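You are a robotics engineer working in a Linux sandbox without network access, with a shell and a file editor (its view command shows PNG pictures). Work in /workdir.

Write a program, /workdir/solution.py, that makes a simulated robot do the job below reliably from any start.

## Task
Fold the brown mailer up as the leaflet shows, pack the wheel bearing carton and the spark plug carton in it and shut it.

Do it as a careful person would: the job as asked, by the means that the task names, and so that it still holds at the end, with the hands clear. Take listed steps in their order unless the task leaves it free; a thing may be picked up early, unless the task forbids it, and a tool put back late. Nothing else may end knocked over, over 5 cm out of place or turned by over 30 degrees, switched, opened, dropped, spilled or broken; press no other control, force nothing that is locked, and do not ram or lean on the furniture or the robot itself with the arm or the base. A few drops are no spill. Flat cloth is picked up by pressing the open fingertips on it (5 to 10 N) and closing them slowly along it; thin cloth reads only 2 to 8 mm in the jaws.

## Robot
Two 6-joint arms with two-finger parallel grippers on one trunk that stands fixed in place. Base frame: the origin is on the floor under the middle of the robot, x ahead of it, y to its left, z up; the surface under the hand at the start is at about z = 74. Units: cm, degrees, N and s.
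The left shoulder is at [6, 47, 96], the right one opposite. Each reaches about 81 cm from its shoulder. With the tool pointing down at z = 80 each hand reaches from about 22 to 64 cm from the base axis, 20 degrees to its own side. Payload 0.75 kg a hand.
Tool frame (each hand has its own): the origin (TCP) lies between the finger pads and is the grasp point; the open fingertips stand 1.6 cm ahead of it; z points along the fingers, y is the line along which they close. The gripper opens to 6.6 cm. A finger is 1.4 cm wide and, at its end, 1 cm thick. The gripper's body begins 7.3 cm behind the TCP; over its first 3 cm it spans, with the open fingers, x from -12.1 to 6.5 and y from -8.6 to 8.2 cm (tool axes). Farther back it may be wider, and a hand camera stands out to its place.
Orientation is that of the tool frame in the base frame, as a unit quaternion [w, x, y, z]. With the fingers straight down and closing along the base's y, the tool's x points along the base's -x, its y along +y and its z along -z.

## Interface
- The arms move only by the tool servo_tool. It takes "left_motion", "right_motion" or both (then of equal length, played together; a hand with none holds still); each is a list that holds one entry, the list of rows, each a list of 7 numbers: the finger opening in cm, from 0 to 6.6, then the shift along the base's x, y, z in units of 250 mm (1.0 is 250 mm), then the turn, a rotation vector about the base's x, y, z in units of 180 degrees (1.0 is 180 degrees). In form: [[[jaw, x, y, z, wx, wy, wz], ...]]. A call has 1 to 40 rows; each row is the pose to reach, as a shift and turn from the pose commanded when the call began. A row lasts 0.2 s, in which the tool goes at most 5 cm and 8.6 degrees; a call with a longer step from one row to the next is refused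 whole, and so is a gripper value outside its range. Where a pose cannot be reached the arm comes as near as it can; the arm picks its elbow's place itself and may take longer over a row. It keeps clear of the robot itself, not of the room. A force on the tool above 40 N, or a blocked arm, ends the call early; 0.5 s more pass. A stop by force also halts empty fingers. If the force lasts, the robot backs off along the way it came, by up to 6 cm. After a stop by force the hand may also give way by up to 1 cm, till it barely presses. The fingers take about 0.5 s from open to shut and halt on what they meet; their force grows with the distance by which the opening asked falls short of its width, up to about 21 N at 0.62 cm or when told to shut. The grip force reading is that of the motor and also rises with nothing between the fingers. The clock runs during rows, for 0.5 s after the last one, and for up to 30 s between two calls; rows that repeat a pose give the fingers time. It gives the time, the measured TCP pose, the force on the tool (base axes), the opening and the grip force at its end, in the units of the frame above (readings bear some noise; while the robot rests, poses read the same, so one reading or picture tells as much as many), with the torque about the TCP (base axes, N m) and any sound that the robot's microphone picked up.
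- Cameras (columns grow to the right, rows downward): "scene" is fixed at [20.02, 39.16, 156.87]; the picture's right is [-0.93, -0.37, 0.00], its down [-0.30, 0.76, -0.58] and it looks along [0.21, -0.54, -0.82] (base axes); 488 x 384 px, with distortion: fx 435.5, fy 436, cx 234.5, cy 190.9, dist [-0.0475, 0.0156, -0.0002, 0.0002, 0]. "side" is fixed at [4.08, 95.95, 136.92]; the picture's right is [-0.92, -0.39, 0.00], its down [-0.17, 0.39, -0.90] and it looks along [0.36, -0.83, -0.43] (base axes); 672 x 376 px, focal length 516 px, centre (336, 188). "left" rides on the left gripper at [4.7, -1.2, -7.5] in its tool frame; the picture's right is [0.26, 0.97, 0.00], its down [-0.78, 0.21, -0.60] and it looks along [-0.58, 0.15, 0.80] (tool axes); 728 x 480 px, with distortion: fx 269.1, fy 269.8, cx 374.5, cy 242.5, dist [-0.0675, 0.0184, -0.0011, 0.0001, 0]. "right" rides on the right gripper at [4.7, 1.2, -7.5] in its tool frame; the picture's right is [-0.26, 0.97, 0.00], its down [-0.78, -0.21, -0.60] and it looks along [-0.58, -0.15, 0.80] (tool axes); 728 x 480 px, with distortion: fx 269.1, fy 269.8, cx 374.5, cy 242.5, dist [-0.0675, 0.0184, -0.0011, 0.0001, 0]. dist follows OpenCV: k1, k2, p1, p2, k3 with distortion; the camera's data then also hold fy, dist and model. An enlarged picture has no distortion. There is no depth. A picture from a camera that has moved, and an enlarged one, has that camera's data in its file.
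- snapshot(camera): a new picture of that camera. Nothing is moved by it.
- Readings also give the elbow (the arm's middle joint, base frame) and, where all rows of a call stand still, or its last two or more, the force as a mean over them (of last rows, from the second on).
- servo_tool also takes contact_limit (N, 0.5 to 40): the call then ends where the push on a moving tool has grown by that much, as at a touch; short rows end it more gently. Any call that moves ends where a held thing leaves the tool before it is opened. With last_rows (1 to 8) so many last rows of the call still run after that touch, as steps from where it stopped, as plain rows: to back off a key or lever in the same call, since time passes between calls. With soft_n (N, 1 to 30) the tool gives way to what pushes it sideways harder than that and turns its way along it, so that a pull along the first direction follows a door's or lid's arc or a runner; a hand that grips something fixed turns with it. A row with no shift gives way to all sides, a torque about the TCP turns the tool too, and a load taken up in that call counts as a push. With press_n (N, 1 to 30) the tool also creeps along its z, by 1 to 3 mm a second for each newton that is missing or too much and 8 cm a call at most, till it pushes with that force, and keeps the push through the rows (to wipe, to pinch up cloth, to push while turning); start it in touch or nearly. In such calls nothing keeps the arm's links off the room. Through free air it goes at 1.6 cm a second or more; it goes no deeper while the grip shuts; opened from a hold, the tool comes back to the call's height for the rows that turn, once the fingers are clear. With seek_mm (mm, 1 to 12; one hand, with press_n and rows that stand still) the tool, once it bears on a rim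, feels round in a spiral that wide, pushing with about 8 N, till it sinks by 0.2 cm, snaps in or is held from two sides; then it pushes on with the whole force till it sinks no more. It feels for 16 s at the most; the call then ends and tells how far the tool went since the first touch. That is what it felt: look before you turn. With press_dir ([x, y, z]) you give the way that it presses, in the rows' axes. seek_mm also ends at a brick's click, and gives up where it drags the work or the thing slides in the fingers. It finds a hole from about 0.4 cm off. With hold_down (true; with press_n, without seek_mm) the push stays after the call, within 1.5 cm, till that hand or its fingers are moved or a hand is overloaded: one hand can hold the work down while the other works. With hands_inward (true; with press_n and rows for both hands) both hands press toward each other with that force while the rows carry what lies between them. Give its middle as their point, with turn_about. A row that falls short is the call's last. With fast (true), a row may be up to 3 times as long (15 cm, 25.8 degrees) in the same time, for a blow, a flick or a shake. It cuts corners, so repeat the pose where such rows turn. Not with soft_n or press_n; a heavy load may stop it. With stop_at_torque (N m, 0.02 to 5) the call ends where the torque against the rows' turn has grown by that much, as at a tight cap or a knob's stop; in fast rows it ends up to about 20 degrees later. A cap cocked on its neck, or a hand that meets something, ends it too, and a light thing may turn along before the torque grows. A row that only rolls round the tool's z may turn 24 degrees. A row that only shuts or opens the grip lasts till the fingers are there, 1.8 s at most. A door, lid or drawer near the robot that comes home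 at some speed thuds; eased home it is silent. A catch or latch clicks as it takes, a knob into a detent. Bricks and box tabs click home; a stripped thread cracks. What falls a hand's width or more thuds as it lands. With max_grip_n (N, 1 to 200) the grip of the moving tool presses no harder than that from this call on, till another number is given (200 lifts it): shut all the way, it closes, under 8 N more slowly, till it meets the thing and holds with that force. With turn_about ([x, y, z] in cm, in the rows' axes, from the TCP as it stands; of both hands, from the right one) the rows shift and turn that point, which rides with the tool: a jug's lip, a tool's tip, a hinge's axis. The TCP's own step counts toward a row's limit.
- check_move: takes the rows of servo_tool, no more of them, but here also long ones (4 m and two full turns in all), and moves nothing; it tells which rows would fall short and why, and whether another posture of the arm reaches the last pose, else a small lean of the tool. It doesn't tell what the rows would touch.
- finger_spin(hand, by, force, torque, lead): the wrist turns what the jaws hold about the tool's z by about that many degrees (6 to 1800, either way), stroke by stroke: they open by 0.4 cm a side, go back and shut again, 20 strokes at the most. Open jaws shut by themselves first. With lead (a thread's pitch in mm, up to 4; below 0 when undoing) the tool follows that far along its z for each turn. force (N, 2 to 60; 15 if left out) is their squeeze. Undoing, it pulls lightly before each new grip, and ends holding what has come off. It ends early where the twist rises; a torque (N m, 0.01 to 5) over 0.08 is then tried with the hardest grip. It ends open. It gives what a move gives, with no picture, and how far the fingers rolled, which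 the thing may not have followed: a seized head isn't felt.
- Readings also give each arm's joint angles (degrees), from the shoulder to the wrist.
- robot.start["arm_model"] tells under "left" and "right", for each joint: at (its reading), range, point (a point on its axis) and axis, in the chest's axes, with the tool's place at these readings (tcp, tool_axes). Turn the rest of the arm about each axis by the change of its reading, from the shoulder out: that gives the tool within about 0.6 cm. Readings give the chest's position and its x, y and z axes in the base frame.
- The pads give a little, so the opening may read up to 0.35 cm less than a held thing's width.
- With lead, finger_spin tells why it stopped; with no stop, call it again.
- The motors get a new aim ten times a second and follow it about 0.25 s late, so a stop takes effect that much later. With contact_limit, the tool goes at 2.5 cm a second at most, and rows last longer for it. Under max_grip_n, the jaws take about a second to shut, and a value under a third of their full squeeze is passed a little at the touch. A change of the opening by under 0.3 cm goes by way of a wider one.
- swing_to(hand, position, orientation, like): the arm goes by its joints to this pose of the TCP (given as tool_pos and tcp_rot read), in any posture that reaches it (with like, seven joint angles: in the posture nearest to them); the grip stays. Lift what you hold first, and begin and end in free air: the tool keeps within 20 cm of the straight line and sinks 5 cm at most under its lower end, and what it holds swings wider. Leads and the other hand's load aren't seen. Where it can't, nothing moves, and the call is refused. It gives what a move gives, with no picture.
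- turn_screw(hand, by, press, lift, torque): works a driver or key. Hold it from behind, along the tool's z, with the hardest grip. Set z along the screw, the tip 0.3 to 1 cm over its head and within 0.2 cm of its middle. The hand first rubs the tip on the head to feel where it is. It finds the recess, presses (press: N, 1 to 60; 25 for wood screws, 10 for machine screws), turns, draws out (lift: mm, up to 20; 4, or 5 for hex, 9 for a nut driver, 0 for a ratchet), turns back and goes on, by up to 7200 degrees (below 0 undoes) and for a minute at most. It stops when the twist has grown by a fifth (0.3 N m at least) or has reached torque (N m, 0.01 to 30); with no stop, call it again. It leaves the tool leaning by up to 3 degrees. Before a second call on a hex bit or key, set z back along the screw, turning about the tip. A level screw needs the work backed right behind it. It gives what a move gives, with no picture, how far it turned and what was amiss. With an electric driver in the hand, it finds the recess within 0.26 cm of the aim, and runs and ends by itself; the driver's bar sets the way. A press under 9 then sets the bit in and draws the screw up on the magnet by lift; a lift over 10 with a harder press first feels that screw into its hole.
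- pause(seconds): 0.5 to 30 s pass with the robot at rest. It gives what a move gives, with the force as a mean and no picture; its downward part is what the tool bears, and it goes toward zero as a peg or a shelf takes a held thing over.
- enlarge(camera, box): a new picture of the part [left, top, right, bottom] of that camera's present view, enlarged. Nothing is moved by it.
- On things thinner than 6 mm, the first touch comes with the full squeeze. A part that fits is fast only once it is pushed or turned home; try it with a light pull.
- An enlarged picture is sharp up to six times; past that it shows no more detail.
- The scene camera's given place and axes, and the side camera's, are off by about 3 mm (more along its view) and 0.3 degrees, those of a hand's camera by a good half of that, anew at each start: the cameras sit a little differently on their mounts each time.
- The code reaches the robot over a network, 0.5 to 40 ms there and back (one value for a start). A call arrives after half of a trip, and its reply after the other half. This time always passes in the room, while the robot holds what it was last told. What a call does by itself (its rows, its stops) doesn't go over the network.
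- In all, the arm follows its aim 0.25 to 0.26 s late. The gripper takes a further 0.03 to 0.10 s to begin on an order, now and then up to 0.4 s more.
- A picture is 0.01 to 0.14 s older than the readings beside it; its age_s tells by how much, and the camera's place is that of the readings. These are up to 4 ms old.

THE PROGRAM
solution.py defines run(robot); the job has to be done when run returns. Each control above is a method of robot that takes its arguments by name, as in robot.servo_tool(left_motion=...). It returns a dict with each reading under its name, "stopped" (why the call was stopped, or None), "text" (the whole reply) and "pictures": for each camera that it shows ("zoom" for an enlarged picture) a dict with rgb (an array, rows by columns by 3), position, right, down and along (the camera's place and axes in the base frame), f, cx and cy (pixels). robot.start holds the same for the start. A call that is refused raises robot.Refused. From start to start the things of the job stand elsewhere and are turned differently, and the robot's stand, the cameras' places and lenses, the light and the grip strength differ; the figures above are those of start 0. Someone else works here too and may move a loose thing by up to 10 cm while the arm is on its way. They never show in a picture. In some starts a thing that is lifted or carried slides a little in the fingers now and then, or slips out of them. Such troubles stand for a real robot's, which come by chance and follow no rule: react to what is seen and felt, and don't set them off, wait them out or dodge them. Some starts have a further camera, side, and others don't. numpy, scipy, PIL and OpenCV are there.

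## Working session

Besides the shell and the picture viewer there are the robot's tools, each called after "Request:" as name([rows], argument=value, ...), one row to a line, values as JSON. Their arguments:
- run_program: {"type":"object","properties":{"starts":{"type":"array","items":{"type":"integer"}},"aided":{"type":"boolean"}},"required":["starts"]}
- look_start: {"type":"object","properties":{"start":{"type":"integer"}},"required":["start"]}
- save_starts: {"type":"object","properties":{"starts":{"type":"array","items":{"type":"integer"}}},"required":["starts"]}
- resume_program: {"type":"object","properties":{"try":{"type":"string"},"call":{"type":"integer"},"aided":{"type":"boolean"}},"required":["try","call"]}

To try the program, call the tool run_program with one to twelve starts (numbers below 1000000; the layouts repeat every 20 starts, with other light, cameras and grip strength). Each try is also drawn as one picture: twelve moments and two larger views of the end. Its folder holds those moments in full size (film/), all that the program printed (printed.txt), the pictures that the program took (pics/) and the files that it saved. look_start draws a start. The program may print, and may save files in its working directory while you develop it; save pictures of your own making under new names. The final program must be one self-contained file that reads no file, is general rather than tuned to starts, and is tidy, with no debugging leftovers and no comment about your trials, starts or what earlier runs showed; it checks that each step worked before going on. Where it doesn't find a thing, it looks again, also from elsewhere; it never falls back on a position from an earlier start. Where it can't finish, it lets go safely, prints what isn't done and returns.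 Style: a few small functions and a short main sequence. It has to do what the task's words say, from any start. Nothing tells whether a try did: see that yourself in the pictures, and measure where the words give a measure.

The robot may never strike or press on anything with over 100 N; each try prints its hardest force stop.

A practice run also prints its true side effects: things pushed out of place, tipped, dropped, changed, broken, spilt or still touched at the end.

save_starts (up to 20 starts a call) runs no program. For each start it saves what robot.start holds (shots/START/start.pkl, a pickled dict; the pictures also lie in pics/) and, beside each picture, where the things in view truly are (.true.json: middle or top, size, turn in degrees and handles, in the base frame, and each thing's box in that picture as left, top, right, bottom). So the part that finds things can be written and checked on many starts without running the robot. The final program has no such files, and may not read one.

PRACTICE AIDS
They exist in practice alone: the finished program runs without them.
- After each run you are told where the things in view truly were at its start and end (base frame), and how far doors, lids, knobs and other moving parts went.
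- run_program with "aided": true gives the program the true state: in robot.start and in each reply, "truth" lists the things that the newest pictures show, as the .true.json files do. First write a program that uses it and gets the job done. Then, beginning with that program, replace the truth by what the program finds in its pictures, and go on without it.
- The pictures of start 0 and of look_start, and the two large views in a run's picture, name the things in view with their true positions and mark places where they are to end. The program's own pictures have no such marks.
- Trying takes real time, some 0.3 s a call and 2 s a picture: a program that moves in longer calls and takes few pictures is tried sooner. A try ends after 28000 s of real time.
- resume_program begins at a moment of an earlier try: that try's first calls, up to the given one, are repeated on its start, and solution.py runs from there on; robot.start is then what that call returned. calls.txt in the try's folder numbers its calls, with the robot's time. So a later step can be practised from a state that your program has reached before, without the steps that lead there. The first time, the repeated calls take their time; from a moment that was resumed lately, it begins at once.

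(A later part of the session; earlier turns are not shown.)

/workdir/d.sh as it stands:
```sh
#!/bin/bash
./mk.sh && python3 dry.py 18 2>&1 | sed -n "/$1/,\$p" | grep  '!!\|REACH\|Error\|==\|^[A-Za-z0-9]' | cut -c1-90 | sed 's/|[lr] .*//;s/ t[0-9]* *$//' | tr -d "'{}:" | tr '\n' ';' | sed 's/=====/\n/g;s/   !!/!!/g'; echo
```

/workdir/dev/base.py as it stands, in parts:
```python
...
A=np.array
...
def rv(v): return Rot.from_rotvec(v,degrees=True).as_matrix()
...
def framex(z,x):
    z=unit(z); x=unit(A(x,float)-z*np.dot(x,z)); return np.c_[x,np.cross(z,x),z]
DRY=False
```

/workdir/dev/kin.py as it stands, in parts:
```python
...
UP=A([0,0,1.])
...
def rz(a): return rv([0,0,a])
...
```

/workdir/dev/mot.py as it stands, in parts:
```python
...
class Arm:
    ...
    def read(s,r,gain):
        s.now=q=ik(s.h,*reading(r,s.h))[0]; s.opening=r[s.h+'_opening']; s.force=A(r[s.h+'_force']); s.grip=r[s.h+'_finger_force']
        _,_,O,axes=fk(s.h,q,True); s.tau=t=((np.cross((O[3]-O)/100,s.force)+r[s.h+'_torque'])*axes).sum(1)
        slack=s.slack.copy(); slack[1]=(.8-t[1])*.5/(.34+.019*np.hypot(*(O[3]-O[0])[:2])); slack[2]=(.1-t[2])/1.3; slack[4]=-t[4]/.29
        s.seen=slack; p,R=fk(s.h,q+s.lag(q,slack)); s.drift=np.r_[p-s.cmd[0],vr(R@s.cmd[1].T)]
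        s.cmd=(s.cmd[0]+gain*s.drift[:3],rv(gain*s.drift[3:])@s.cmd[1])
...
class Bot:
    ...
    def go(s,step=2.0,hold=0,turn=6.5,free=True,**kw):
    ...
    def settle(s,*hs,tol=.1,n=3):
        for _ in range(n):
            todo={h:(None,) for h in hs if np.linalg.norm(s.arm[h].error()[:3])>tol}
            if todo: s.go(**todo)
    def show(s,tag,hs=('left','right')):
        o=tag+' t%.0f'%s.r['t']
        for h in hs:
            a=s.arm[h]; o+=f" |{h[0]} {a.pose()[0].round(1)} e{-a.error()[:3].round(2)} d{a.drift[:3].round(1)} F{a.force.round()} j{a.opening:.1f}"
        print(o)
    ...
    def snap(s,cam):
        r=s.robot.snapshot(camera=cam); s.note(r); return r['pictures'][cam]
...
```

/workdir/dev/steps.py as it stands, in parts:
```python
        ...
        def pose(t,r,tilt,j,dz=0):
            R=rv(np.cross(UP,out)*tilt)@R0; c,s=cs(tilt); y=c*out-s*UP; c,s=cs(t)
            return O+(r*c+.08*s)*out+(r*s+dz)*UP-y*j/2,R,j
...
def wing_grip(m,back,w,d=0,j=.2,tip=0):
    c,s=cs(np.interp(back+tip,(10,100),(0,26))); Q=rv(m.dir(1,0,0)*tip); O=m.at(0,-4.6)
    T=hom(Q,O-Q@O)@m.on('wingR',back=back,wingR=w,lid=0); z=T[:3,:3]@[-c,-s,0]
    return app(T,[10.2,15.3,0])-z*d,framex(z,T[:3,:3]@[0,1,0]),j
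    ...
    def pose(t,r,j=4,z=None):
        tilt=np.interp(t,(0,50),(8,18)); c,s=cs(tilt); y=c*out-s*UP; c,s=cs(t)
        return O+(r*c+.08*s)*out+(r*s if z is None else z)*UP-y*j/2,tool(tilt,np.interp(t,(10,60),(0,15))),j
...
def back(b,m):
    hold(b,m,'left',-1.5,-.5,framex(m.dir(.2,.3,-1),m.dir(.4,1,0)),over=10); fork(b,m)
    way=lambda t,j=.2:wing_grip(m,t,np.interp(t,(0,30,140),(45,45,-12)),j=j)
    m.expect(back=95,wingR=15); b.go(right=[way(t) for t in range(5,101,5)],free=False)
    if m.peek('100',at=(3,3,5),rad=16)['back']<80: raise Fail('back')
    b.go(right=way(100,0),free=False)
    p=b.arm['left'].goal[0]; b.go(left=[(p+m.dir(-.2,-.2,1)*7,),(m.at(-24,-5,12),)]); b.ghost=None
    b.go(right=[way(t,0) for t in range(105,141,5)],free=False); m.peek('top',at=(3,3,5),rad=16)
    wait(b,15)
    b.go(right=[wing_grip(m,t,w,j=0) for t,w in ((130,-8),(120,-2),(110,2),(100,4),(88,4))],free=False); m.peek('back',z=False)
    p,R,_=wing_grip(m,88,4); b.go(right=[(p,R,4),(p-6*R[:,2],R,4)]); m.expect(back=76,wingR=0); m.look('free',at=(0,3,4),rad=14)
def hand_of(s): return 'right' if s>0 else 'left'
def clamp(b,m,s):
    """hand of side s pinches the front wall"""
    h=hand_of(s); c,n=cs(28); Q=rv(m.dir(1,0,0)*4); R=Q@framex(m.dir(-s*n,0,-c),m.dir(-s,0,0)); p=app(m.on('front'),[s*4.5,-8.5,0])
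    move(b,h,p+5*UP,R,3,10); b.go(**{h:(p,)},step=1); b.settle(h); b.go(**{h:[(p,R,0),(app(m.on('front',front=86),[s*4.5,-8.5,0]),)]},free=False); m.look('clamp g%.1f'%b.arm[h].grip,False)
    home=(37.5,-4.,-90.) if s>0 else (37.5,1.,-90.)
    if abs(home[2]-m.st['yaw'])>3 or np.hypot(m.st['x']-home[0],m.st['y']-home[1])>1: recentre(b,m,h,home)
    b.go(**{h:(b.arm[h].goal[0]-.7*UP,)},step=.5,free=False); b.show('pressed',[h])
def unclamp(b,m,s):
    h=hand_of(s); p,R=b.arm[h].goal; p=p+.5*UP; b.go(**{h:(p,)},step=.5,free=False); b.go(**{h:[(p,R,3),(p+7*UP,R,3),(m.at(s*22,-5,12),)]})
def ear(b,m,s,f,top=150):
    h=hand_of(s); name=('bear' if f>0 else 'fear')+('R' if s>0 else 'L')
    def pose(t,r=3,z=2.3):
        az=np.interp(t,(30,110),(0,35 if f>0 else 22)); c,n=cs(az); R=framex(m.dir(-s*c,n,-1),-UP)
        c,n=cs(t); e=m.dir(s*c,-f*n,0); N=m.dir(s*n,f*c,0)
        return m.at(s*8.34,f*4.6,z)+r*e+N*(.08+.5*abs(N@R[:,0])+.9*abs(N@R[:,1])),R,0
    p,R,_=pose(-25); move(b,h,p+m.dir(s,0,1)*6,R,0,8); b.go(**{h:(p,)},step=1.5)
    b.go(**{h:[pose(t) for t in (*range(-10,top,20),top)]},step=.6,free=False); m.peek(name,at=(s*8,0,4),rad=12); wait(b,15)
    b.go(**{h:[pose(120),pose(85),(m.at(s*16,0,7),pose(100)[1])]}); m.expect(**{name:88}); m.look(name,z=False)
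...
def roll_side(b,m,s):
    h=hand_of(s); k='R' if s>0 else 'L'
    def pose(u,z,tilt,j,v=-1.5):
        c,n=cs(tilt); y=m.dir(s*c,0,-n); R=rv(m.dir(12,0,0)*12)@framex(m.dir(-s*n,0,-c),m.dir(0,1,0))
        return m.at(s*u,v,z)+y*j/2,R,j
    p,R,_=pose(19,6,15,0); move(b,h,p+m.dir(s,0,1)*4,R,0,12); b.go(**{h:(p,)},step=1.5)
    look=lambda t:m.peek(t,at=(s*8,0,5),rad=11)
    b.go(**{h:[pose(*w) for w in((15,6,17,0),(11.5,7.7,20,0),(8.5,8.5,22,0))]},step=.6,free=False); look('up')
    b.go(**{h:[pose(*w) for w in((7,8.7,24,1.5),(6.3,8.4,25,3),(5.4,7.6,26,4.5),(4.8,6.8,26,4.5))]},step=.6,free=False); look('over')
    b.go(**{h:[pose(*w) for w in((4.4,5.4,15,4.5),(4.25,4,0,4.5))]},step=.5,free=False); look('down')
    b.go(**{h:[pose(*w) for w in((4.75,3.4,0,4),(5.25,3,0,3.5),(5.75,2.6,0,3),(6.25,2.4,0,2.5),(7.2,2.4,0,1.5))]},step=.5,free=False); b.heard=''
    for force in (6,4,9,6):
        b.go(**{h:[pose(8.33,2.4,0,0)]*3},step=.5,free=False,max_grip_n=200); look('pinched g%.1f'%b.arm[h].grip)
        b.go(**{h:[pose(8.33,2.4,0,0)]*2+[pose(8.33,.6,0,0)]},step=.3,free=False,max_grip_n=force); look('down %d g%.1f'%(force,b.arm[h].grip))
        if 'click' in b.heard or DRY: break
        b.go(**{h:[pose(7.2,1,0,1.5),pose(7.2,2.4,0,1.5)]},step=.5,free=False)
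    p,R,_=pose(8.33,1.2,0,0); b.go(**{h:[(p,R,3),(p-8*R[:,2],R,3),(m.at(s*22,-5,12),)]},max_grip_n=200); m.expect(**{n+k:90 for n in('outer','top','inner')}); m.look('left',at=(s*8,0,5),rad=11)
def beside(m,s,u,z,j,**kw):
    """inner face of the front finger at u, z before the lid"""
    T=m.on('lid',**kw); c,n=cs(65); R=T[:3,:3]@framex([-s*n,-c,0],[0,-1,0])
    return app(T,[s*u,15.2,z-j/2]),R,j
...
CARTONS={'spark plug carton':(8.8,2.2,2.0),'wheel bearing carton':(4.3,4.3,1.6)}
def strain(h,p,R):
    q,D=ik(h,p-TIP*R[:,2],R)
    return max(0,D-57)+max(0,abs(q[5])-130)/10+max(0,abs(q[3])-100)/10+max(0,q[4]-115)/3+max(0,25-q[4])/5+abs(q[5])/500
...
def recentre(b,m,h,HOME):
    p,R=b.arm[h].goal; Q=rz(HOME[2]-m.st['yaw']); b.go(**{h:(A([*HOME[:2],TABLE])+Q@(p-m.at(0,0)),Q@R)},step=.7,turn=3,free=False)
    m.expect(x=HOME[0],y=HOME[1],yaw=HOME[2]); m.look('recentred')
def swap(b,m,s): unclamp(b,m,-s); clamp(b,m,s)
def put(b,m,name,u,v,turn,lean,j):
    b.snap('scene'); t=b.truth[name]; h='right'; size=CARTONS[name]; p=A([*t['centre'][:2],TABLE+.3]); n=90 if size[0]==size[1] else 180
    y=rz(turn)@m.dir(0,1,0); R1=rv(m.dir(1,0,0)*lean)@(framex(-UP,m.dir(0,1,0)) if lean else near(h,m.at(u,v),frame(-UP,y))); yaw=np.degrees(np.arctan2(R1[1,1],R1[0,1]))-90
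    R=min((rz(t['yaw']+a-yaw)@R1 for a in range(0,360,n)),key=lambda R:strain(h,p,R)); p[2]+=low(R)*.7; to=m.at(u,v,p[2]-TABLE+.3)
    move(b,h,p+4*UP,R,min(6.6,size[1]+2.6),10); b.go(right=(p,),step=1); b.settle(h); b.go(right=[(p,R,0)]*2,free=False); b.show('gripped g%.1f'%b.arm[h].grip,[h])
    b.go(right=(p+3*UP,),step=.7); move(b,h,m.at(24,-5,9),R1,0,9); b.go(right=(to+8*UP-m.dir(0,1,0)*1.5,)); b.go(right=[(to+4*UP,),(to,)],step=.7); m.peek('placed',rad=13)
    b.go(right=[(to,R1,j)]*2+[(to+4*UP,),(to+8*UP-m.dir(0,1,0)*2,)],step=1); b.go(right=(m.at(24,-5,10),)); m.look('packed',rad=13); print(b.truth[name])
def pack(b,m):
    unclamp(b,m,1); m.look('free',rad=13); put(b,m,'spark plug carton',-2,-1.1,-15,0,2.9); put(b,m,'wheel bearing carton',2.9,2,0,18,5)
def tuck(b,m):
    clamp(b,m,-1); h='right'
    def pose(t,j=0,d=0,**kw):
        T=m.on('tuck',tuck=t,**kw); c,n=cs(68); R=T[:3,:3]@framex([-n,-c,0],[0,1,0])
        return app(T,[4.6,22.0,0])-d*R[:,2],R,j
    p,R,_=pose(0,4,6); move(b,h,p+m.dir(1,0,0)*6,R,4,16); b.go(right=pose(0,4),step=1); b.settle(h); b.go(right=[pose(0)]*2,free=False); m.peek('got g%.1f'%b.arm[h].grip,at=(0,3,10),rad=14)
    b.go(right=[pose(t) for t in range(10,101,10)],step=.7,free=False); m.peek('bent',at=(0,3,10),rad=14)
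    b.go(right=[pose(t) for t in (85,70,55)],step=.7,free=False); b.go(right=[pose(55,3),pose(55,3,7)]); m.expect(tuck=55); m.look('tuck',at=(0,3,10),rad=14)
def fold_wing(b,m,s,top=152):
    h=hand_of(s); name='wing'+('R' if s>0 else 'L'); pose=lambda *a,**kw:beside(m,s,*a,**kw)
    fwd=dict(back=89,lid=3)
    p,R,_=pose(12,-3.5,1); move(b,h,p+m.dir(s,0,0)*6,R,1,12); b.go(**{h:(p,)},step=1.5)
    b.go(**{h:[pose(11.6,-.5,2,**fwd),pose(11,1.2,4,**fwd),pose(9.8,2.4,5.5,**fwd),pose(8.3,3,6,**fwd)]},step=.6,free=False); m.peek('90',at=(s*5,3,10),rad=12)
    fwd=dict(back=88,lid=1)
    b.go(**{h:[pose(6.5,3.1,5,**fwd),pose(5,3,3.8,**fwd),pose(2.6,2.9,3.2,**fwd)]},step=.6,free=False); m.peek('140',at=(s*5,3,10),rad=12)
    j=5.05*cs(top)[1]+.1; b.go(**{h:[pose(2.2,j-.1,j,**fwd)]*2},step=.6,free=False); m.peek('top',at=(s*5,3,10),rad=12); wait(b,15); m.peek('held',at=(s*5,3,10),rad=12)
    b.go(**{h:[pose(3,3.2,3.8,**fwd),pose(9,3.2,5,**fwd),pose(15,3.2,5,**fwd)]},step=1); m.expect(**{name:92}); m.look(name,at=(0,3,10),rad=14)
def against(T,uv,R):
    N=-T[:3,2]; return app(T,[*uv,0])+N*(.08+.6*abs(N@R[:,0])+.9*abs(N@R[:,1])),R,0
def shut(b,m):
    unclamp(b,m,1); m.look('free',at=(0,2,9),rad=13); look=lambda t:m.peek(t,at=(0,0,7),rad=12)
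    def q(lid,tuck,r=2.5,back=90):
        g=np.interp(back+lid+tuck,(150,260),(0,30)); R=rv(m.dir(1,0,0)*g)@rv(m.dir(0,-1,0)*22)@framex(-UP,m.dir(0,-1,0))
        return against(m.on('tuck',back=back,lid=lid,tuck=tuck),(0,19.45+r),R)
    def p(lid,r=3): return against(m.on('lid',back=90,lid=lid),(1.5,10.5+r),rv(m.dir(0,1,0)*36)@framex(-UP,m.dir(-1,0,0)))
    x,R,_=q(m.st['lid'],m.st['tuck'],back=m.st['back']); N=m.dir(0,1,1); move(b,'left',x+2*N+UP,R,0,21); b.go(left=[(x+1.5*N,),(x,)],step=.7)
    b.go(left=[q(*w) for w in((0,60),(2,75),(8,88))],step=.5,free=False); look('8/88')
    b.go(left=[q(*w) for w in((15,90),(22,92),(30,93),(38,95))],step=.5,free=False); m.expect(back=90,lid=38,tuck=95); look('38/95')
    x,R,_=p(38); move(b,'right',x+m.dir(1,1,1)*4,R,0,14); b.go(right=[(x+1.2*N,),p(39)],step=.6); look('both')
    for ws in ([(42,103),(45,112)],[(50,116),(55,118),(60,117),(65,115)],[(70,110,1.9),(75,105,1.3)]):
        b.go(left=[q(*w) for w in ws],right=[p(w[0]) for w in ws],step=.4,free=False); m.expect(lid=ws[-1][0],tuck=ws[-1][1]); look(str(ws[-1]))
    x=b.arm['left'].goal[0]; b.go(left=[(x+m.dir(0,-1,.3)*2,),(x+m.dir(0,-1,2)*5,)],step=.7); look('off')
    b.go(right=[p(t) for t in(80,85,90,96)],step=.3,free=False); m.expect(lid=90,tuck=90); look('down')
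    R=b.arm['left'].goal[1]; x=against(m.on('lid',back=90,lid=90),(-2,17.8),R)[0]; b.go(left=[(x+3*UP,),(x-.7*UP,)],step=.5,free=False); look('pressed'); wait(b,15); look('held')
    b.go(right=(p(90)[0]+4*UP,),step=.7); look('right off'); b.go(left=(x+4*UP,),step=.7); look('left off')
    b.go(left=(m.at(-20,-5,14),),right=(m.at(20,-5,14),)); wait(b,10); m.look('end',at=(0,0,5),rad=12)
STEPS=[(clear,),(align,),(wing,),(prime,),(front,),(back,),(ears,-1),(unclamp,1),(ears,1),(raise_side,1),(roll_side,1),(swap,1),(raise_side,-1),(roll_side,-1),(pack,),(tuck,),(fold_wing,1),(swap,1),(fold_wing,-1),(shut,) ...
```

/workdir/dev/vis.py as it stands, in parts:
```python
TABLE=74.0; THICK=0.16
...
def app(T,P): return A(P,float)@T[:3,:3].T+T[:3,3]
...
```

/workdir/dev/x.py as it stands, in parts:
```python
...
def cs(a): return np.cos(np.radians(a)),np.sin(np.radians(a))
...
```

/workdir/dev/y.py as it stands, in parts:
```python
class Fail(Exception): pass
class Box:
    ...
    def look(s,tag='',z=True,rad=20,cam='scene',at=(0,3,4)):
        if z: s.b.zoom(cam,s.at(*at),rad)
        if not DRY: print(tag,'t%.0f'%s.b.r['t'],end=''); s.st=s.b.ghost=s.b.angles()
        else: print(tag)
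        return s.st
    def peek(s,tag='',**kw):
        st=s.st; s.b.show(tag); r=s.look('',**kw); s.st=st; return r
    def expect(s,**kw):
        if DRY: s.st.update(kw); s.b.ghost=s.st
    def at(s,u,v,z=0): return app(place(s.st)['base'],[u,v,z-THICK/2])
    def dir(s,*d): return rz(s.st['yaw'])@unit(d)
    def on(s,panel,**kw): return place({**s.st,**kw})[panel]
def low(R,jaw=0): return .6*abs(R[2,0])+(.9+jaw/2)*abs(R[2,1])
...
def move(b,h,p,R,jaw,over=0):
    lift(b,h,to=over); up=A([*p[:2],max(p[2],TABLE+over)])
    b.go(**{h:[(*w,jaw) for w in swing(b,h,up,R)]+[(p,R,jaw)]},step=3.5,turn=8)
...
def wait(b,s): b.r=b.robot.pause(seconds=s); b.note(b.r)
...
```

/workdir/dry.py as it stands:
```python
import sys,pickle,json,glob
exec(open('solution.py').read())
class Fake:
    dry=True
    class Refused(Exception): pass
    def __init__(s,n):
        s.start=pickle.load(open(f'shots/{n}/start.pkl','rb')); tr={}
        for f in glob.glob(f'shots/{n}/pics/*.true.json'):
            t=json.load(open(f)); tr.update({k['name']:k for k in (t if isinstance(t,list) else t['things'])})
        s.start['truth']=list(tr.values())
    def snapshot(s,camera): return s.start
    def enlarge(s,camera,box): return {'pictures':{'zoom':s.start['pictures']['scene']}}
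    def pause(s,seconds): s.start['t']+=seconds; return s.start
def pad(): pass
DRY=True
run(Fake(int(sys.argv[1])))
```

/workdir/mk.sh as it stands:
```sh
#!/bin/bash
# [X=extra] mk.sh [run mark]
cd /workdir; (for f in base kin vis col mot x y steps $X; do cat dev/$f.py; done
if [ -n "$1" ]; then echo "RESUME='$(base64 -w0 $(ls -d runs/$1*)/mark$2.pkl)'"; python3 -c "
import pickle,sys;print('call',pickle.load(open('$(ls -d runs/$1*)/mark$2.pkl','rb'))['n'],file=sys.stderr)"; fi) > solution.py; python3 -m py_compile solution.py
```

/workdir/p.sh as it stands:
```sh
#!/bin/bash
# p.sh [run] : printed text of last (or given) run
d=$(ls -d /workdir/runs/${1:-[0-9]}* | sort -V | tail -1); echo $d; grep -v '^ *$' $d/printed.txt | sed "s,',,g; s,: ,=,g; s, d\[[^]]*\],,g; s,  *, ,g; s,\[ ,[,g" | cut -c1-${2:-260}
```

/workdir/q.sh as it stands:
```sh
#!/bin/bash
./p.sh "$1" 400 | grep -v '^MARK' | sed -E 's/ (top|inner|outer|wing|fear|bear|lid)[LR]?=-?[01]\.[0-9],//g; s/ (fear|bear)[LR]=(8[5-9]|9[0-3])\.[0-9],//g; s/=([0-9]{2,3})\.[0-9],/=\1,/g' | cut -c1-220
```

```bash
cd /workdir && python3 - <<'E'
s=open('dev/steps.py').read()
old=s[s.index("def clamp"):s.index("def ear(")]
new='''def clamp(b,m,s):
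    """hand of side s pinches the front wall"""
    h=hand_of(s); c,n=cs(32); tilt=7 if m.st['topL']>70 else 3; R=rv(m.dir(1,0,0)*tilt)@framex(m.dir(-s*n,0,-c),m.dir(-s,0,0)); p=app(m.on('front'),[s*5.0,-8.7,0])
    move(b,h,p-4*R[:,2],R,3,10); b.go(**{h:(p,)},step=1); b.settle(h); b.go(**{h:[(p,R,0),(app(m.on('front',front=90-tilt),[s*5.0,-8.7,0]),)]},free=False); m.look('clamp g%.1f'%b.arm[h].grip,False)
    home=(37.5,-4.,-90.) if s>0 else (37.5,1.,-90.)
    if abs(home[2]-m.st['yaw'])>3 or np.hypot(m.st['x']-home[0],m.st['y']-home[1])>1: recentre(b,m,h,home)
    b.go(**{h:(b.arm[h].goal[0]-.7*UP,)},step=.5,free=False); b.show('pressed',[h])
def unclamp(b,m,s):
    h=hand_of(s); p,R=b.arm[h].goal; p=p+.5*UP; b.go(**{h:(p,)},step=.5,free=False); b.go(**{h:[(p,R,3),(p-5*R[:,2],R,3),(m.at(s*22,-7,11),)]})
'''
s=s.replace(old,new)
s=s.replace("def tuck(b,m):\n    clamp(b,m,-1); h='right'","def tuck(b,m):\n    h='right'").replace("(pack,),(tuck,)","(pack,),(clamp,-1),(tuck,)")
open('dev/steps.py','w').write(s)
E
cat > dev/t1.py <<'E'
STEPS=STEPS[:10]+[(straighten,1)]+STEPS[10:14]+[(swap,-1)]+STEPS[16:]
E
X=t1 ./d.sh 'roll_side..-1';  X=t1 ./mk.sh 038 9
```

```text
 roll_side [-1];up;over;down;!! linnerL 0.8;!! linnerL 0.8;pinched g0.1;!! linnerL -0.7;down 6 g0.1;!! linnerL -0.4;left;
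 swap [-1];clamp g0.1;recentred;pressed;
 tuck [];got g0.1;bent;tuck;
 fold_wing [1];90;!! rwingR 0.0;140;!! rwingR -0.2;top;held;!! rwingR 0.1;wingR;
 swap [1];!! rwingR 0.9;!! rwingR 0.9;clamp g0.1;recentred;!! rwingR 0.6;pressed;
 fold_wing [-1];90;!! lwingL 0.0;140;!! lwingL -0.2;top;held;!! lwingL 0.1;wingL;
 shut [];!! rwingR 0.8;!! rwingR 0.8;free;8/88;38/95;both;off;down;pressed;held;right off;left off;end;call 161
```

Request:
resume_program(try="038_start18", call=161, aided=true)

```text
start 18: the program ran to its end; ended at 745 s after 187 calls; force stops 0; side effects: none; picture: runs/042_start18/film.png
truly, at the start (base frame, cm): brown mailer middle [33.3, -0.6, 74.1], turned -94.0 degrees; wheel bearing carton middle [47.2, -22.3, 74.8], turned 144.0 degrees; brown mailer inside top [33.7, -0.6, 74.2], turned -94.0 degrees; spark plug carton middle [37.2, -27.0, 75.0], turned 60.0 degrees; brown mailer back wall middle [40.8, -1.1, 74.1], turned to -0.0 degrees (shut 90.0, open 0.0); brown mailer left outer wall middle [34.0, 10.9, 74.1], turned to -0.0 degrees (shut 90.0, open 0.0); brown mailer left back ear middle [41.3, 9.2, 74.1], turned to 0.0 degrees (shut 90.0, open 0.0); brown mailer right inner wall middle [32.1, -18.4, 74.1], turned to -0.0 degrees (shut 90.0, open 0.0); brown mailer front wall middle [25.8, -0.1, 74.1], turned to 0.0 degrees (shut 90.0, open 0.0); brown mailer left wall top middle [34.2, 14.1, 74.1], turned to -0.0 degrees (shut 90.0, open 0.0); brown mailer left front ear middle [26.6, 10.2, 74.1], turned to -0.0 degrees (shut 90.0, open 0.0); brown mailer right wall top middle [32.3, -15.3, 74.1], turned to -0.0 degrees (shut 90.0, open 0.0); brown mailer right lid wing middle [47.6, -11.5, 74.1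], turned to 0.0 degrees (shut 90.0, open 0.0); brown mailer left inner wall middle [34.4, 17.2, 74.1], turned to -0.0 degrees (shut 90.0, open 0.0); brown mailer lid middle [48.2, -1.6, 74.1], turned to -0.0 degrees (shut 90.0, open 0.0); brown mailer right back ear middle [39.9, -11.4, 74.1], turned to 0.0 degrees (shut 90.0, open 0.0)
truly, at the end (base frame, cm): brown mailer middle [34.3, -3.5, 74.1], turned -122.0 degrees; wheel bearing carton middle [28.1, -25.8, 74.8], turned 90.0 degrees; brown mailer inside top [34.7, -3.8, 74.2], turned -122.0 degrees; spark plug carton middle [46.0, -27.2, 75.0], turned 0.0 degrees; brown mailer right lid wing middle [31.5, -11.2, 84.2], turned to 83.5 degrees (shut 90.0, open 0.0); brown mailer left lid wing middle [40.3, 2.6, 84.2], turned to 73.2 degrees (shut 90.0, open 0.0); brown mailer right wall top middle [29.9, -10.6, 80.1], turned to 77.1 degrees (shut 90.0, open 0.0); brown mailer left front ear middle [36.3, 5.1, 77.1], turned to 89.3 degrees (shut 90.0, open 0.0); brown mailer left wall top middle [38.8, 3.5, 80.0], turned to 95.6 degrees (shut 90.0, open 0.0); brown mailer right back ear middle [32.0, -12.0, 76.8], turned to 89.4 degrees (shut 90.0, open 0.0); brown mailer right outer wall middle [29.7, -10.8, 77.1], turned to 89.6 degrees (shut 90.0, open 0.0); brown mailer right inner wall middle [30.0, -10.4, 77.2], turned to 102.1 degrees (shut 90.0, open 0.0); brown mailer left outer wall middle [38.9, 3.7, 77.1], turned to 89.6 degrees (shut 90.0, open 0.0); brown mailer left inner wall middle [38.6, 3.3, 77.1], turned to 83.6 degrees (shut 90.0, open 0.0); brown mailer lid middle [37.6, -5.6, 84.4], turned to 6.6 degrees (shut 90.0, open 0.0); brown mailer right front ear middle [27.4, -9.1, 77.1],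 turned to 89.4 degrees (shut 90.0, open 0.0)
truly, parts that move: brown mailer back wall turns from 90 (shut) to 0 (open) degrees: -0 at the start, -0 to 91.3 on the way, 91.3 at the end; brown mailer left outer wall turns from 90 (shut) to 0 (open) degrees: -0 at the start, -0 to 90.5 on the way, 89.6 at the end; brown mailer left back ear turns from 90 (shut) to 0 (open) degrees: 0 at the start, 0 to 90.8 on the way, 89.4 at the end; brown mailer right inner wall turns from 90 (shut) to 0 (open) degrees: -0 at the start, -0 to 109 on the way, 102.1 at the end; brown mailer front wall turns from 90 (shut) to 0 (open) degrees: 0 at the start, 0 to 87.2 on the way, 84.1 at the end; brown mailer left wall top turns from 90 (shut) to 0 (open) degrees: -0 at the start, -0 to 97.1 on the way, 95.6 at the end; brown mailer left front ear turns from 90 (shut) to 0 (open) degrees: -0 at the start, -0 to 92.1 on the way, 89.3 at the end; brown mailer right wall top turns from 90 (shut) to 0 (open) degrees: -0 at the start, -0 to 79.3 on the way, 77.1 at the end
'fearL': 89.3, 'bearL': 89.4, 'wingL': 73.2, 'x': 34.3, 'y': -3.6, 'yaw': -122.3}
MARK 20 call 348
```

```bash
cd /workdir && ./q.sh | grep -v '!!' | sed -E 's/\|[lr] \[[^]]*\]//g; s/, x=3[0-9]//; s/ (outer|top|inner)[LR]=(8[6-9]|9[0-3]),//g'
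```

```text
/workdir/runs/042_start18
===== straighten [1]
pushed t383  e[0.4 -0.24 0.77] F[-1. 3. 11.] j0.1  e[0.16 0.06 0.25] F[14. 4. -8.] j0.0
 t383 {front=87, back=87, outerR=44, bearR=83, wingR=8.0, y=1.2, yaw=-89.5}
straight t393 {front=85, back=79, outerR=44, bearR=83, wingR=8.8, y=1.1, yaw=-89.4}
===== roll_side [1]
up t405  e[0.42 -0.28 0.75] F[-1. 2. 11.] j0.1  e[-0.05 -0.09 -0.14] F[-9. -11. 2.] j0.0
 t405 {front=85, back=78, topR=13, innerR=7.9, wingR=8.7, y=1.1, yaw=-89.2}
over t408  e[0.42 -0.29 0.75] F[-1. 1. 11.] j0.1  e[0.03 -0.04 -0.01] F[-8. -10. 5.] j4.5
 t408 {front=85, back=78, topR=62, innerR=18, wingR=8.7, y=1.1, yaw=-89.2}
down t410  e[0.42 -0.29 0.75] F[-1. 1. 10.] j0.1  e[0.06 -0.04 0.14] F[-8. -13. 2.] j4.5
 t410 {front=85, back=78, topR=74, innerR=44, wingR=8.7, y=1.1, yaw=-89.3}
pinched g32.9 t414  e[0.58 -0.19 0.76] F[1. 1. 10.] j0.1  e[0.23 0.12 0.32] F[10. 16. -1.] j0.6
 t414 {front=85, back=79, topR=71, innerR=109, wingR=8.7, y=1.3, yaw=-88.9}
down 6 g7.1 t416  e[0.56 -0.2 0.75] F[0. 0. 10.] j0.1  e[0.39 0.12 0.68] F[-2. -2. 12.] j0.7
 t416 {front=85, back=79, topR=75, innerR=104, wingR=8.7, y=1.2, yaw=-89.0}
pinched g32.7 t420  e[0.64 -0.12 0.75] F[1. 1. 10.] j0.1  e[0.17 0.17 0.19] F[10. 16. -1.] j0.6
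 t420 {front=85, back=79, topR=73, innerR=106, wingR=8.7, y=1.3, yaw=-88.8}
down 4 g3.9 t422  e[0.62 -0.15 0.75] F[1. 1. 10.] j0.1  e[0.21 0.16 0.47] F[0. 2. 8.] j0.7
 t422 {front=85, back=79, topR=75, innerR=104, wingR=8.7, y=1.3, yaw=-88.9}
pinched g32.9 t425  e[0.67 -0.11 0.75] F[1. 1. 10.] j0.1  e[0.16 0.19 0.26] F[11. 16. -0.] j0.6
 t425 {front=85, back=79, topR=74, innerR=106, wingR=8.7, y=1.3, yaw=-88.7}
down 9 g10.8 t428  e[0.66 -0.11 0.74] F[-1. 3. 11.] j0.1  e[0.44 0.2 1.04] F[-0. 1. 15.] j0.7
 t428 {front=84, back=79, topR=78, innerR=101, wingR=8.7, y=1.3, yaw=-88.8}
pinched g33.1 t431  e[0.72 -0.11 0.75] F[0. 2. 10.] j0.1  e[0.03 0.21 0.23] F[9. 16. -0.] j0.6
 t431 {front=85, back=79, topR=75, innerR=104, wingR=8.7, y=1.4, yaw=-88.7}
down 6 g7.8 t434  e[0.72 -0.12 0.74] F[1. 1. 10.] j0.1  e[0.27 0.2 0.73] F[-2. -1. 12.] j0.7
 t434 {front=84, back=79, topR=79, innerR=100, wingR=8.7, y=1.3, yaw=-88.7}
left t439 {front=84, back=79, topR=77, innerR=101, wingR=8.7, y=1.3, yaw=-88.8}
===== swap [1]
clamp g32.5 t459 {front=86, back=79, topR=77, innerR=102, wingR=8.6, y=1.4, yaw=-89.1}
recentred t461 {front=86, back=79, topR=77, innerR=102, wingR=8.6, y=-3.9, yaw=-90.3}
pressed t462  e[0.21 0.01 0.69] F[-4. -4. 15.] j0.2
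===== raise_side [-1]
lifted t468  e[0.04 0.04 0.01] F[-3. 1. 5.] j5.1  e[0.13 -0.21 -0.02] F[-1. -2. -8.] j0.1
 t468 {front=84, back=79, topR=77, innerR=102, wingR=8.6, y=-4.2, yaw=-90.6}
under t470  e[0.16 0.24 -0.02] F[-8. 9. 6.] j5.1  e[0.15 -0.2 0.07] F[-2. -1. -7.] j0.1
 t470 {front=79, back=79, topR=77, innerR=102, wingR=8.6, y=-4.2, yaw=-90.8}
35 t475  e[-0.04 0.04 -0.01] F[-0. 2. -8.] j5.1  e[0.36 0. 0.68] F[-2. -4. 14.] j0.2
 t475 {front=86, back=79, topR=77, innerR=102, wingR=8.6, outerL=23, topL=19, innerL=14, y=-4.0, yaw=-91.0}
85 t478  e[-0.07 0.07 -0.07] F[-9. 11. 1.] j5.0  e[0.37 0. 0.69] F[-3. -3. 13.] j0.1
 t478 {front=86, back=79, topR=77, innerR=102, wingR=8.6, outerL=82, topL=10, innerL=3.5, y=-4.0, yaw=-91.0}
raised t492 {front=86, back=79, topR=76, innerR=102, wingR=8.5, outerL=83, topL=7.2, y=-3.9, yaw=-90.9}
===== roll_side [-1]
up t505  e[-0.07 0.12 -0.26] F[-9. 12. 1.] j0.0  e[0.41 0.07 0.68] F[-1. -2. 13.] j0.1
 t505 {front=86, back=79, topR=76, innerR=102, wingR=8.5, topL=15, innerL=4.1, y=-3.9, yaw=-90.8}
over t507  e[0.13 0.06 -0.08] F[-7. 10. 6.] j4.5  e[0.42 0.07 0.67] F[-2. -2. 13.] j0.1
 t507 {front=86, back=79, topR=76, innerR=102, wingR=8.5, topL=69, innerL=13, y=-3.9, yaw=-90.7}
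down t509  e[0.04 0. 0. ] F[-8. 14. 3.] j4.5  e[0.42 0.07 0.67] F[-1. -1. 13.] j0.1
 t509 {front=86, back=79, topR=76, innerR=102, wingR=8.5, topL=79, innerL=40, y=-3.9, yaw=-90.7}
pinched g33.3 t513  e[0.33 -0.07 0.07] F[10. -18. -1.] j0.6  e[0.58 -0.04 0.7 ] F[0. -1. 12.] j0.1
 t513 {front=86, back=79, topR=76, innerR=102, wingR=8.5, topL=70, innerL=110, y=-4.0, yaw=-91.4}
down 6 g8.5 t516  e[0.48 -0.03 0.61] F[-1. 4. 12.] j0.7  e[0.57 -0.01 0.69] F[-1. -3. 13.] j0.1
 t516 {front=86, back=79, topR=76, innerR=102, wingR=8.5, topL=79, innerL=100, y=-4.0, yaw=-91.3}
pinched g33.0 t519  e[0.08 -0.09 -0.12] F[10. -19. -1.] j0.6  e[0.62 -0.08 0.68] F[-0. -2. 12.] j0.1
 t519 {front=86, back=79, topR=76, innerR=102, wingR=8.5, topL=77, innerL=103, y=-4.1, yaw=-91.6}
down 4 g3.3 t521  e[0.05 -0.04 0.19] F[-7. 6. 8.] j0.7  e[0.62 -0.06 0.69] F[0. -1. 12.] j0.1
 t521 {front=85, back=79, topR=76, innerR=102, wingR=8.5, topL=79, innerL=100, y=-4.0, yaw=-91.5}
pinched g33.1 t525  e[0.07 -0.1 -0.16] F[9. -17. -1.] j0.6  e[0.66 -0.09 0.67] F[1. -1. 12.] j0.1
 t525 {front=85, back=79, topR=76, innerR=102, wingR=8.5, topL=77, innerL=102, y=-4.1, yaw=-91.4}
down 9 g10.7 t527  e[0.27 -0.09 0.89] F[-5. 7. 15.] j0.7  e[0.65 -0.08 0.66] F[0. -2. 12.] j0.1
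 t527 {front=85, back=80, topR=76, innerR=102, wingR=8.5, topL=83, innerL=97, y=-4.1, yaw=-91.4}
pinched g32.8 t531  e[0.1 -0.15 -0.06] F[10. -18. -1.] j0.6  e[0.71 -0.12 0.66] F[0. -1. 11.] j0.1
 t531 {front=85, back=80, topR=76, innerR=102, wingR=8.5, topL=78, innerL=101, y=-4.1, yaw=-91.6}
down 6 g6.9 t533  e[0.2 -0.11 0.58] F[-5. 6. 11.] j0.7  e[0.7 -0.1 0.66] F[1. -2. 13.] j0.1
 t533 {front=85, back=80, topR=76, innerR=102, wingR=8.5, topL=82, innerL=97, y=-4.1, yaw=-91.4}
left t539 {front=85, back=80, topR=76, innerR=102, wingR=8.5, topL=80, innerL=98, y=-4.1, yaw=-91.3}
===== swap [-1]
clamp g33.1 t556 {front=85, back=80, topR=76, innerR=102, wingR=8.5, topL=80, innerL=98, y=-4.1, yaw=-91.1}
recentred t559 {front=84, back=80, topR=76, innerR=102, wingR=8.5, topL=80, innerL=98, y=1.0, yaw=-90.0}
pressed t560  e[0.22 0.01 0.67] F[-4. 5. 15.] j0.1
===== tuck []
got g33.4 t568  e[0.27 -0.06 0.65] F[-3. 5. 14.] j0.1  e[-0. 0.05 0.06] F[1. -0. 2.] j0.1
 t568 {front=84, back=80, tuck=0.7, topR=76, innerR=102, wingR=8.4, topL=80, innerL=98, y=0.9, yaw=-89.9}
bent t573  e[0.31 -0.07 0.65] F[-3. 3. 13.] j0.1  e[-0.25 0. -0.12] F[-8. -7. 6.] j0.1
 t573 {front=83, back=79, lid=2.5, tuck=97, topR=76, innerR=102, wingR=8.4, topL=79, innerL=99, y=0.9, yaw=-89.8}
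tuck t578 {front=82, back=79, tuck=49, topR=76, innerR=102, wingR=8.4, topL=79, innerL=99, y=0.9, yaw=-90.0}
===== fold_wing [1]
90 t588  e[0.39 -0.07 0.62] F[-2. 2. 13.] j0.1  e[0.14 -0.05 0.13] F[-10. -8. 5.] j6.0
 t588 {front=82, back=79, lid=3.0, tuck=49, topR=76, innerR=102, wingR=85, topL=79, innerL=99, y=0.9, yaw=-90.1}
140 t592  e[0.4 -0.07 0.62] F[-1. 1. 12.] j0.1  e[0.09 -0.05 0.09] F[-11. -9. 5.] j3.2
 t592 {front=83, back=85, lid=2.2, tuck=48, topR=76, innerR=102, wingR=145, topL=79, innerL=99, y=0.9, yaw=-90.1}
top t593  e[0.4 -0.08 0.62] F[-3. 2. 12.] j0.1  e[0. 0.01 -0.01] F[-9. -8. 5.] j2.4
 t593 {front=82, back=87, lid=2.8, tuck=48, topR=76, innerR=102, wingR=155, topL=79, innerL=99, y=0.9, yaw=-90.1}
held t609  e[0.4 -0.08 0.62] F[-3. 2. 12.] j0.1  e[0. 0.01 -0.01] F[-9. -8. 5.] j2.4
 t609 {front=82, back=89, tuck=46, topR=76, innerR=102, wingR=155, topL=79, innerL=99, y=0.8, yaw=-90.1}
wingR t613 {front=81, back=79, tuck=46, topR=76, innerR=102, wingR=73, topL=79, innerL=100, y=0.7, yaw=-90.9}
===== swap [1]
clamp g32.3 t630 {front=82, back=79, tuck=46, topR=76, innerR=102, wingR=74, topL=79, innerL=100, y=1.1, yaw=-91.4}
recentred t633 {front=82, back=79, tuck=46, topR=76, innerR=102, wingR=74, topL=79, innerL=100, y=-3.8, yaw=-90.1}
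pressed t634  e[0.13 0.18 0.53] F[-1. -2. 10.] j0.2
===== fold_wing [-1]
90 t646  e[0.12 0.1 -0.06] F[-11. 8. 4.] j6.0  e[0.15 0.2 0.51] F[-1. -1. 11.] j0.1
 t646 {front=84, back=79, tuck=46, topR=76, innerR=102, wingR=79, topL=79, innerL=100, wingL=84, y=-3.7, yaw=-90.1}
140 t650  e[0.16 0.03 0.03] F[-10. 10. 6.] j3.3  e[0.21 0.21 0.55] F[-1. -0. 11.] j0.1
 t650 {front=82, back=87, tuck=46, topR=76, innerR=102, wingR=79, topL=79, innerL=100, wingL=143, y=-3.8, yaw=-90.1}
top t651  e[0.09 0.06 -0.02] F[-10. 10. 5.] j2.5  e[0.21 0.21 0.54] F[-2. -0. 10.] j0.1
 t651 {front=82, back=89, tuck=46, topR=76, innerR=102, wingR=79, topL=78, innerL=100, wingL=153, y=-3.8, yaw=-90.1}
held t666  e[0.09 0.06 -0.02] F[-10. 10. 5.] j2.5  e[0.21 0.21 0.54] F[-2. -0. 10.] j0.1
 t666 {front=81, back=89, tuck=46, topR=76, innerR=102, wingR=79, topL=78, innerL=100, wingL=153, y=-3.8, yaw=-90.2}
wingL t670 {front=81, back=89, tuck=46, topR=76, innerR=102, wingR=79, topL=78, innerL=100, wingL=72, y=-3.7, yaw=-89.3}
===== shut []
free t674 {front=82, back=80, tuck=46, topR=76, innerR=103, wingR=79, topL=78, innerL=100, wingL=72, y=-4.0, yaw=-90.0}
REACH left [46.08 57.99 16.97 17.45 89.71 44.75] 60.517469205946306
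REACH left [47.51 60.73 11.21 14.1 92.14 52.97] 61.09711407592128
REACH left [47.51 62. 11.21 14.1 90.92 52.65] 60.6732481616475
REACH left [47.64 57.66 21.16 14.12 85.46 51.35] 60.365940540624216
REACH left [47.64 57.66 21.16 14.12 85.46 51.35] 60.365940540624216
8/88 t686  e[0.02 0.04 0.21] F[12. -18. 2.] j0.0  e[-0.07 0.03 0.15] F[5. 2. -5.] j3.1
 t686 {front=82, back=91, lid=7.3, tuck=81, topR=76, innerR=103, wingR=79, topL=78, innerL=100, wingL=72, y=-4.0, yaw=-89.8}
 TEXT [heard=click]
38/95 t690  e[0.14 -0.02 0.56] F[8. -12. -0.] j0.0  e[-0.1 -0. 0.15] F[5. 2. -4.] j3.1
 t690 {front=82, back=91, lid=18, tuck=101, topR=76, innerR=103, wingR=81, wingL=73, y=-4.1, yaw=-89.9}
both t696  e[-0.18 -0.15 0.58] F[4. -9. -0.] j0.0  e[0.51 0.05 0.67] F[14. 7. -3.] j0.0
 t696 {front=82, back=91, lid=17, tuck=100, topR=76, innerR=102, wingR=81, wingL=73, y=-4.3, yaw=-94.6}
(45, 112) t698  e[-0.05 -0.14 -0.08] F[2. -1. 6.] j0.0  e[0.02 0.14 0.44] F[14. 9. -4.] j0.0
 t698 {front=82, back=91, lid=18, tuck=123, topR=76, innerR=102, wingR=81, wingL=73, y=-4.3, yaw=-98.5}
(65, 115) t700  e[-0.09 0.02 -0.24] F[0. -3. 6.] j0.0  e[0.11 0.19 0.5 ] F[7. 4. 3.] j0.0
 t700 {front=82, back=91, lid=16, tuck=108, topR=76, innerR=102, wingR=81, wingL=73, y=-4.0, yaw=-108.5}
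(75, 105, 1.3) t702  e[-0.12 -0.01 -0.29] F[0. -3. 5.] j0.0  e[0.4 0.24 0.9 ] F[8. 2. 12.] j0.0
 t702 {front=82, back=91, lid=18, tuck=80, topR=76, innerR=102, wingR=81, wingL=73, y=-4.0, yaw=-108.5}
off t704  e[-0.05 0.08 -0.41] F[1. 1. -8.] j0.0  e[0.38 0.25 0.87] F[7. 1. 12.] j0.0
 t704 {front=82, back=91, lid=18, tuck=71, topR=77, innerR=102, wingR=82, wingL=73, y=-4.0, yaw=-108.6}
down t707  e[-0.06 0.03 -0.17] F[2. -4. -7.] j0.0  e[0.72 0.34 2.01] F[3. -4. 22.] j0.0
 t707 {front=82, back=91, lid=19, tuck=70, topR=77, innerR=102, wingR=82, wingL=73, y=-3.9, yaw=-108.4}
pressed t712  e[-0.01 0.04 -0.07] F[0. -4. 6.] j0.0  e[0.82 0.42 2.01] F[3. -2. 20.] j0.0
 t712 {front=82, back=91, lid=19, tuck=122, topR=77, innerR=102, wingR=83, topL=94, innerL=85, wingL=73, y=-3.8, yaw=-109.6}
held t727  e[-0.01 0.04 -0.07] F[0. -4. 6.] j0.0  e[0.82 0.42 2.01] F[3. -2. 20.] j0.0
 t727 {front=84, back=91, lid=20, tuck=123, topR=77, innerR=102, wingR=83, topL=97, innerL=83, wingL=73, y=-3.8, yaw=-109.2}
right off t729  e[-0.12 0.29 -0.52] F[-2. 2. 5.] j0.0  e[-0.13 -0.03 -0.06] F[-2. -2. -8.] j0.0
 t729 {front=84, back=91, lid=9.2, tuck=109, topR=77, innerR=102, wingR=83, topL=96, innerL=83, wingL=73, y=-4.1, yaw=-117.8}
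left off t732  e[0.05 0.19 -0.32] F[-1. 2. -8.] j0.0  e[-0.06 0.05 0.21] F[1. 2. -7.] j0.0
 t732 {front=84, back=91, lid=6.6, tuck=63, topR=77, innerR=102, wingR=83, topL=95, innerL=83, wingL=73, y=-3.6, yaw=-121.7}
end t745 {front=84, back=91, lid=6.6, tuck=63, topR=77, innerR=102, wingR=83, topL=95, innerL=83, wingL=73, y=-3.6, yaw=-122.3}
```

```bash
cd /workdir && python3 - <<'E'
s=open('dev/steps.py').read()
s=s.replace("""m.peek('top',at=(3,3,5),rad=16)
    wait(b,15)
""","""m.peek('top',z=False)
    R=rv(m.dir(0,-1,0)*25)@framex(-UP,m.dir(1,0,0)); press=lambda t:against(m.on('back',back=t),(-3.5,9.7),R)
    away=[(press(125)[0]+m.dir(0,1,1)*3,R,0),(m.at(-18,7,12),R,0)]
    b.go(left=away[::-1],step=3); b.go(left=press(130),step=.7)
    b.go(left=press(152),right=wing_grip(m,144,-12,j=0),step=.4,free=False); m.peek('pressed',at=(3,3,5),rad=16)
    wait(b,15); b.go(left=[press(128),*away],right=wing_grip(m,138,-12,j=0),free=False)
""")
s=s.replace("m.expect(back=76,wingR=0)","m.expect(back=86,wingR=0)")
s=s.replace("tilt=7 if m.st['topL']>70 else 3","tilt=7 if min(m.st['topL'],m.st['topR'])>70 else 3")
s=s.replace("for force in (6,4,9,6):","for force in (9,6,12):")
s=s.replace("""        b.go(**{h:[pose(7.2,1,0,1.5),pose(7.2,2.4,0,1.5)]},step=.5,free=False)
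""","""        b.go(**{h:[pose(7.2,1,0,1.5),pose(7.2,2.4,0,1.5)]},step=.5,free=False)
    else: raise Fail('latch')
""")
s=s.replace("b.go(**{h:[pose(3,3.2,3.8,**fwd),pose(9,3.2,5,**fwd),pose(15,3.2,5,**fwd)]},step=1); m.expect(**{name:92}); m.look(name,at=(0,3,10),rad=14)",
"b.go(**{h:[pose(2.6,z,z+.4,**fwd) for z in(3,3.8,4.6,5.4,6.2)]+[pose(15,6.2,6.6,**fwd)]},step=1); m.expect(**{name:92}); m.look(name,at=(0,3,10),rad=14)\n    if m.st[name]<84: raise Fail(name)")
s=s.replace("""def tuck(b,m):
    h='right'""","""def tuck(b,m,s):
    h=hand_of(s)""")
old=s[s.index("def tuck(b,m,s)"):s.index("def fold_wing")]
new=old.replace("[-n,-c,0]","[-s*n,-c,0]").replace("[4.6,22.0,0]","[s*4.6,22.0,0]").replace("m.dir(1,0,0)*6","m.dir(s,0,0)*6").replace("b.go(right=pose(0,4),step=1)","b.go(**{h:pose(0,4)},step=1)").replace("b.go(right=[pose(0)]*2,","b.go(**{h:[pose(0)]*2},").replace("b.go(right=[pose(t) for t in range(10,101,10)],","b.go(**{h:[pose(t) for t in range(10,101,10)]},").replace("b.go(right=[pose(t) for t in (85,70,55)],","b.go(**{h:[pose(t) for t in (85,70,55)]},").replace("b.go(right=[pose(55,3),pose(55,3,7)])","b.go(**{h:[pose(55,3),pose(55,3,7)]})")
s=s.replace(old,new)
old=s[s.index("def put("):s.index("def tuck(b,m,s)")]
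new='''def put(b,m,name,u,v,turn,lean,j):
    b.snap('scene'); t=b.truth[name]; h='right'; size=CARTONS[name]; p=A([*t['centre'][:2],TABLE+.5]); n=90 if size[0]==size[1] else 180
    R1=rz(turn)@rv(m.dir(1,0,0)*lean)@framex(-UP,m.dir(0,1,0) if n==90 else m.dir(1,0,0)); yaw=np.degrees(np.arctan2(R1[1,1],R1[0,1]))-90
    R=min((rz(t['yaw']+a-yaw)@R1 for a in range(0,360,n)),key=lambda R:strain(h,p,R)); p[2]+=low(R)*.7; to=m.at(u,v,p[2]-TABLE+.3)
    move(b,h,p+4*UP,R,min(6.6,size[1]+2.6),10); b.go(right=(p,),step=1); b.settle(h); b.go(right=[(p,R,0)]*2,free=False); b.show('gripped g%.1f'%b.arm[h].grip,[h])
    over=to+6.8*UP-m.dir(0,1,0)*2.2
    b.go(right=(p+3*UP,),step=.7); move(b,h,m.at(22,-6,8),R1,0,8); b.go(right=(over,)); b.go(right=[(to,)],step=.7); m.peek('placed',rad=13)
    b.go(right=[(to,R1,j)]*2+[(to+2.5*UP,),(over,)],step=1); b.go(right=(m.at(22,-6,8),)); m.look('packed',rad=13); t=b.truth[name]
    print(name,rz(-m.st['yaw'])@(t['centre']-m.at(0,0)),t['yaw']-m.st['yaw'],t['tilt'])
def pack(b,m):
    unclamp(b,m,-1); m.look('free',rad=13); put(b,m,'wheel bearing carton',3.2,1.9,0,24,4.8); put(b,m,'spark plug carton',-2.3,-.5,-15,5,2.7)
'''
s=s.replace(old,new)
s=s.replace("    unclamp(b,m,1); m.look('free',at=(0,2,9)","    unclamp(b,m,-1); m.look('free',at=(0,2,9)")
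s=s.replace("look('38/95')","st=look('38/95')\n    if st['lid']<28 and not DRY: raise Fail('lid')")
s=s[:s.index("STEPS=")]+"STEPS=[(clear,),(align,),(wing,),(prime,),(front,),(back,),(ears,1),(unclamp,-1),(ears,-1),(raise_side,-1),(roll_side,-1),(swap,-1),(raise_side,1),(roll_side,1),(pack,),(clamp,1),(tuck,-1),(fold_wing,-1),(swap,-1),(fold_wing,1),(shut,)]\n"
open('dev/steps.py','w').write(s)
E
./d.sh '= back'
```

```text
 back [];100;!! llid 0.8;top;!! lJ7 -0.3;pressed;back;free;
 ears [1];clamp g0.1;recentred;pressed;clamped;fearR;fearR;bearR;bearR;
 unclamp [-1];
 ears [-1];clamp g0.1;recentred;pressed;clamped;fearL;fearL;!! lJ6lo 0.7, lJ5 0.7;bearL;!! lJ6lo 0.9, lJ5 0.7;bearL;
 raise_side [-1];!! lshirt 0.5;!! lshirt -1.1;lifted;!! lshirt -0.6;under;!! lshirt -0.1;35;85;raised;
 roll_side [-1];up;over;down;!! linnerL 0.8;!! linnerL 0.8;pinched g0.1;!! linnerL -0.7;down 9 g0.1;!! linnerL -0.4;left;
 swap [-1];clamp g0.1;recentred;pressed;
 raise_side [1];lifted;under;35;85;raised;
 roll_side [1];up;over;down;!! rinnerR 0.8;!! rinnerR 0.8;pinched g0.1;!! rinnerR -0.7;down 9 g0.1;!! rinnerR -0.4;left;
 pack [];free;!! rtuck 1.0;gripped g0.1;!! rlid 0.1, rtuck -0.3, rwingR 0.1;placed;packed;wheel bearing carton [23.3  9.7  0.8] 234.0 0;gripped g0.1;!! rlid -0.6, rtuck 0.2;placed;!! rlid -0.6, rtuck -0.2;packed;spark plug carton [28.  -0.3  1. ] 150.0 0;
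 clamp [1];clamp g0.1;recentred;pressed;
 tuck [-1];got g0.1;bent;tuck;
 fold_wing [-1];90;!! lwingL -0.3;140;!! lwingL -0.5;top;held;!! lwingL -0.3;wingL;
 swap [-1];!! lwingL 0.8;!! lwingL 0.8;clamp g0.1;recentred;!! lwingL 0.6;pressed;
 fold_wing [1];90;!! rwingR -0.3;140;!! rwingR -0.5;top;held;!! rwingR -0.3;wingR;
 shut [];!! lwingL 0.7;!! lwingL 0.7;free;8/88;38/95;both;off;down;pressed;held;right off;left off;!! lJ6lo 0.9;end;
```

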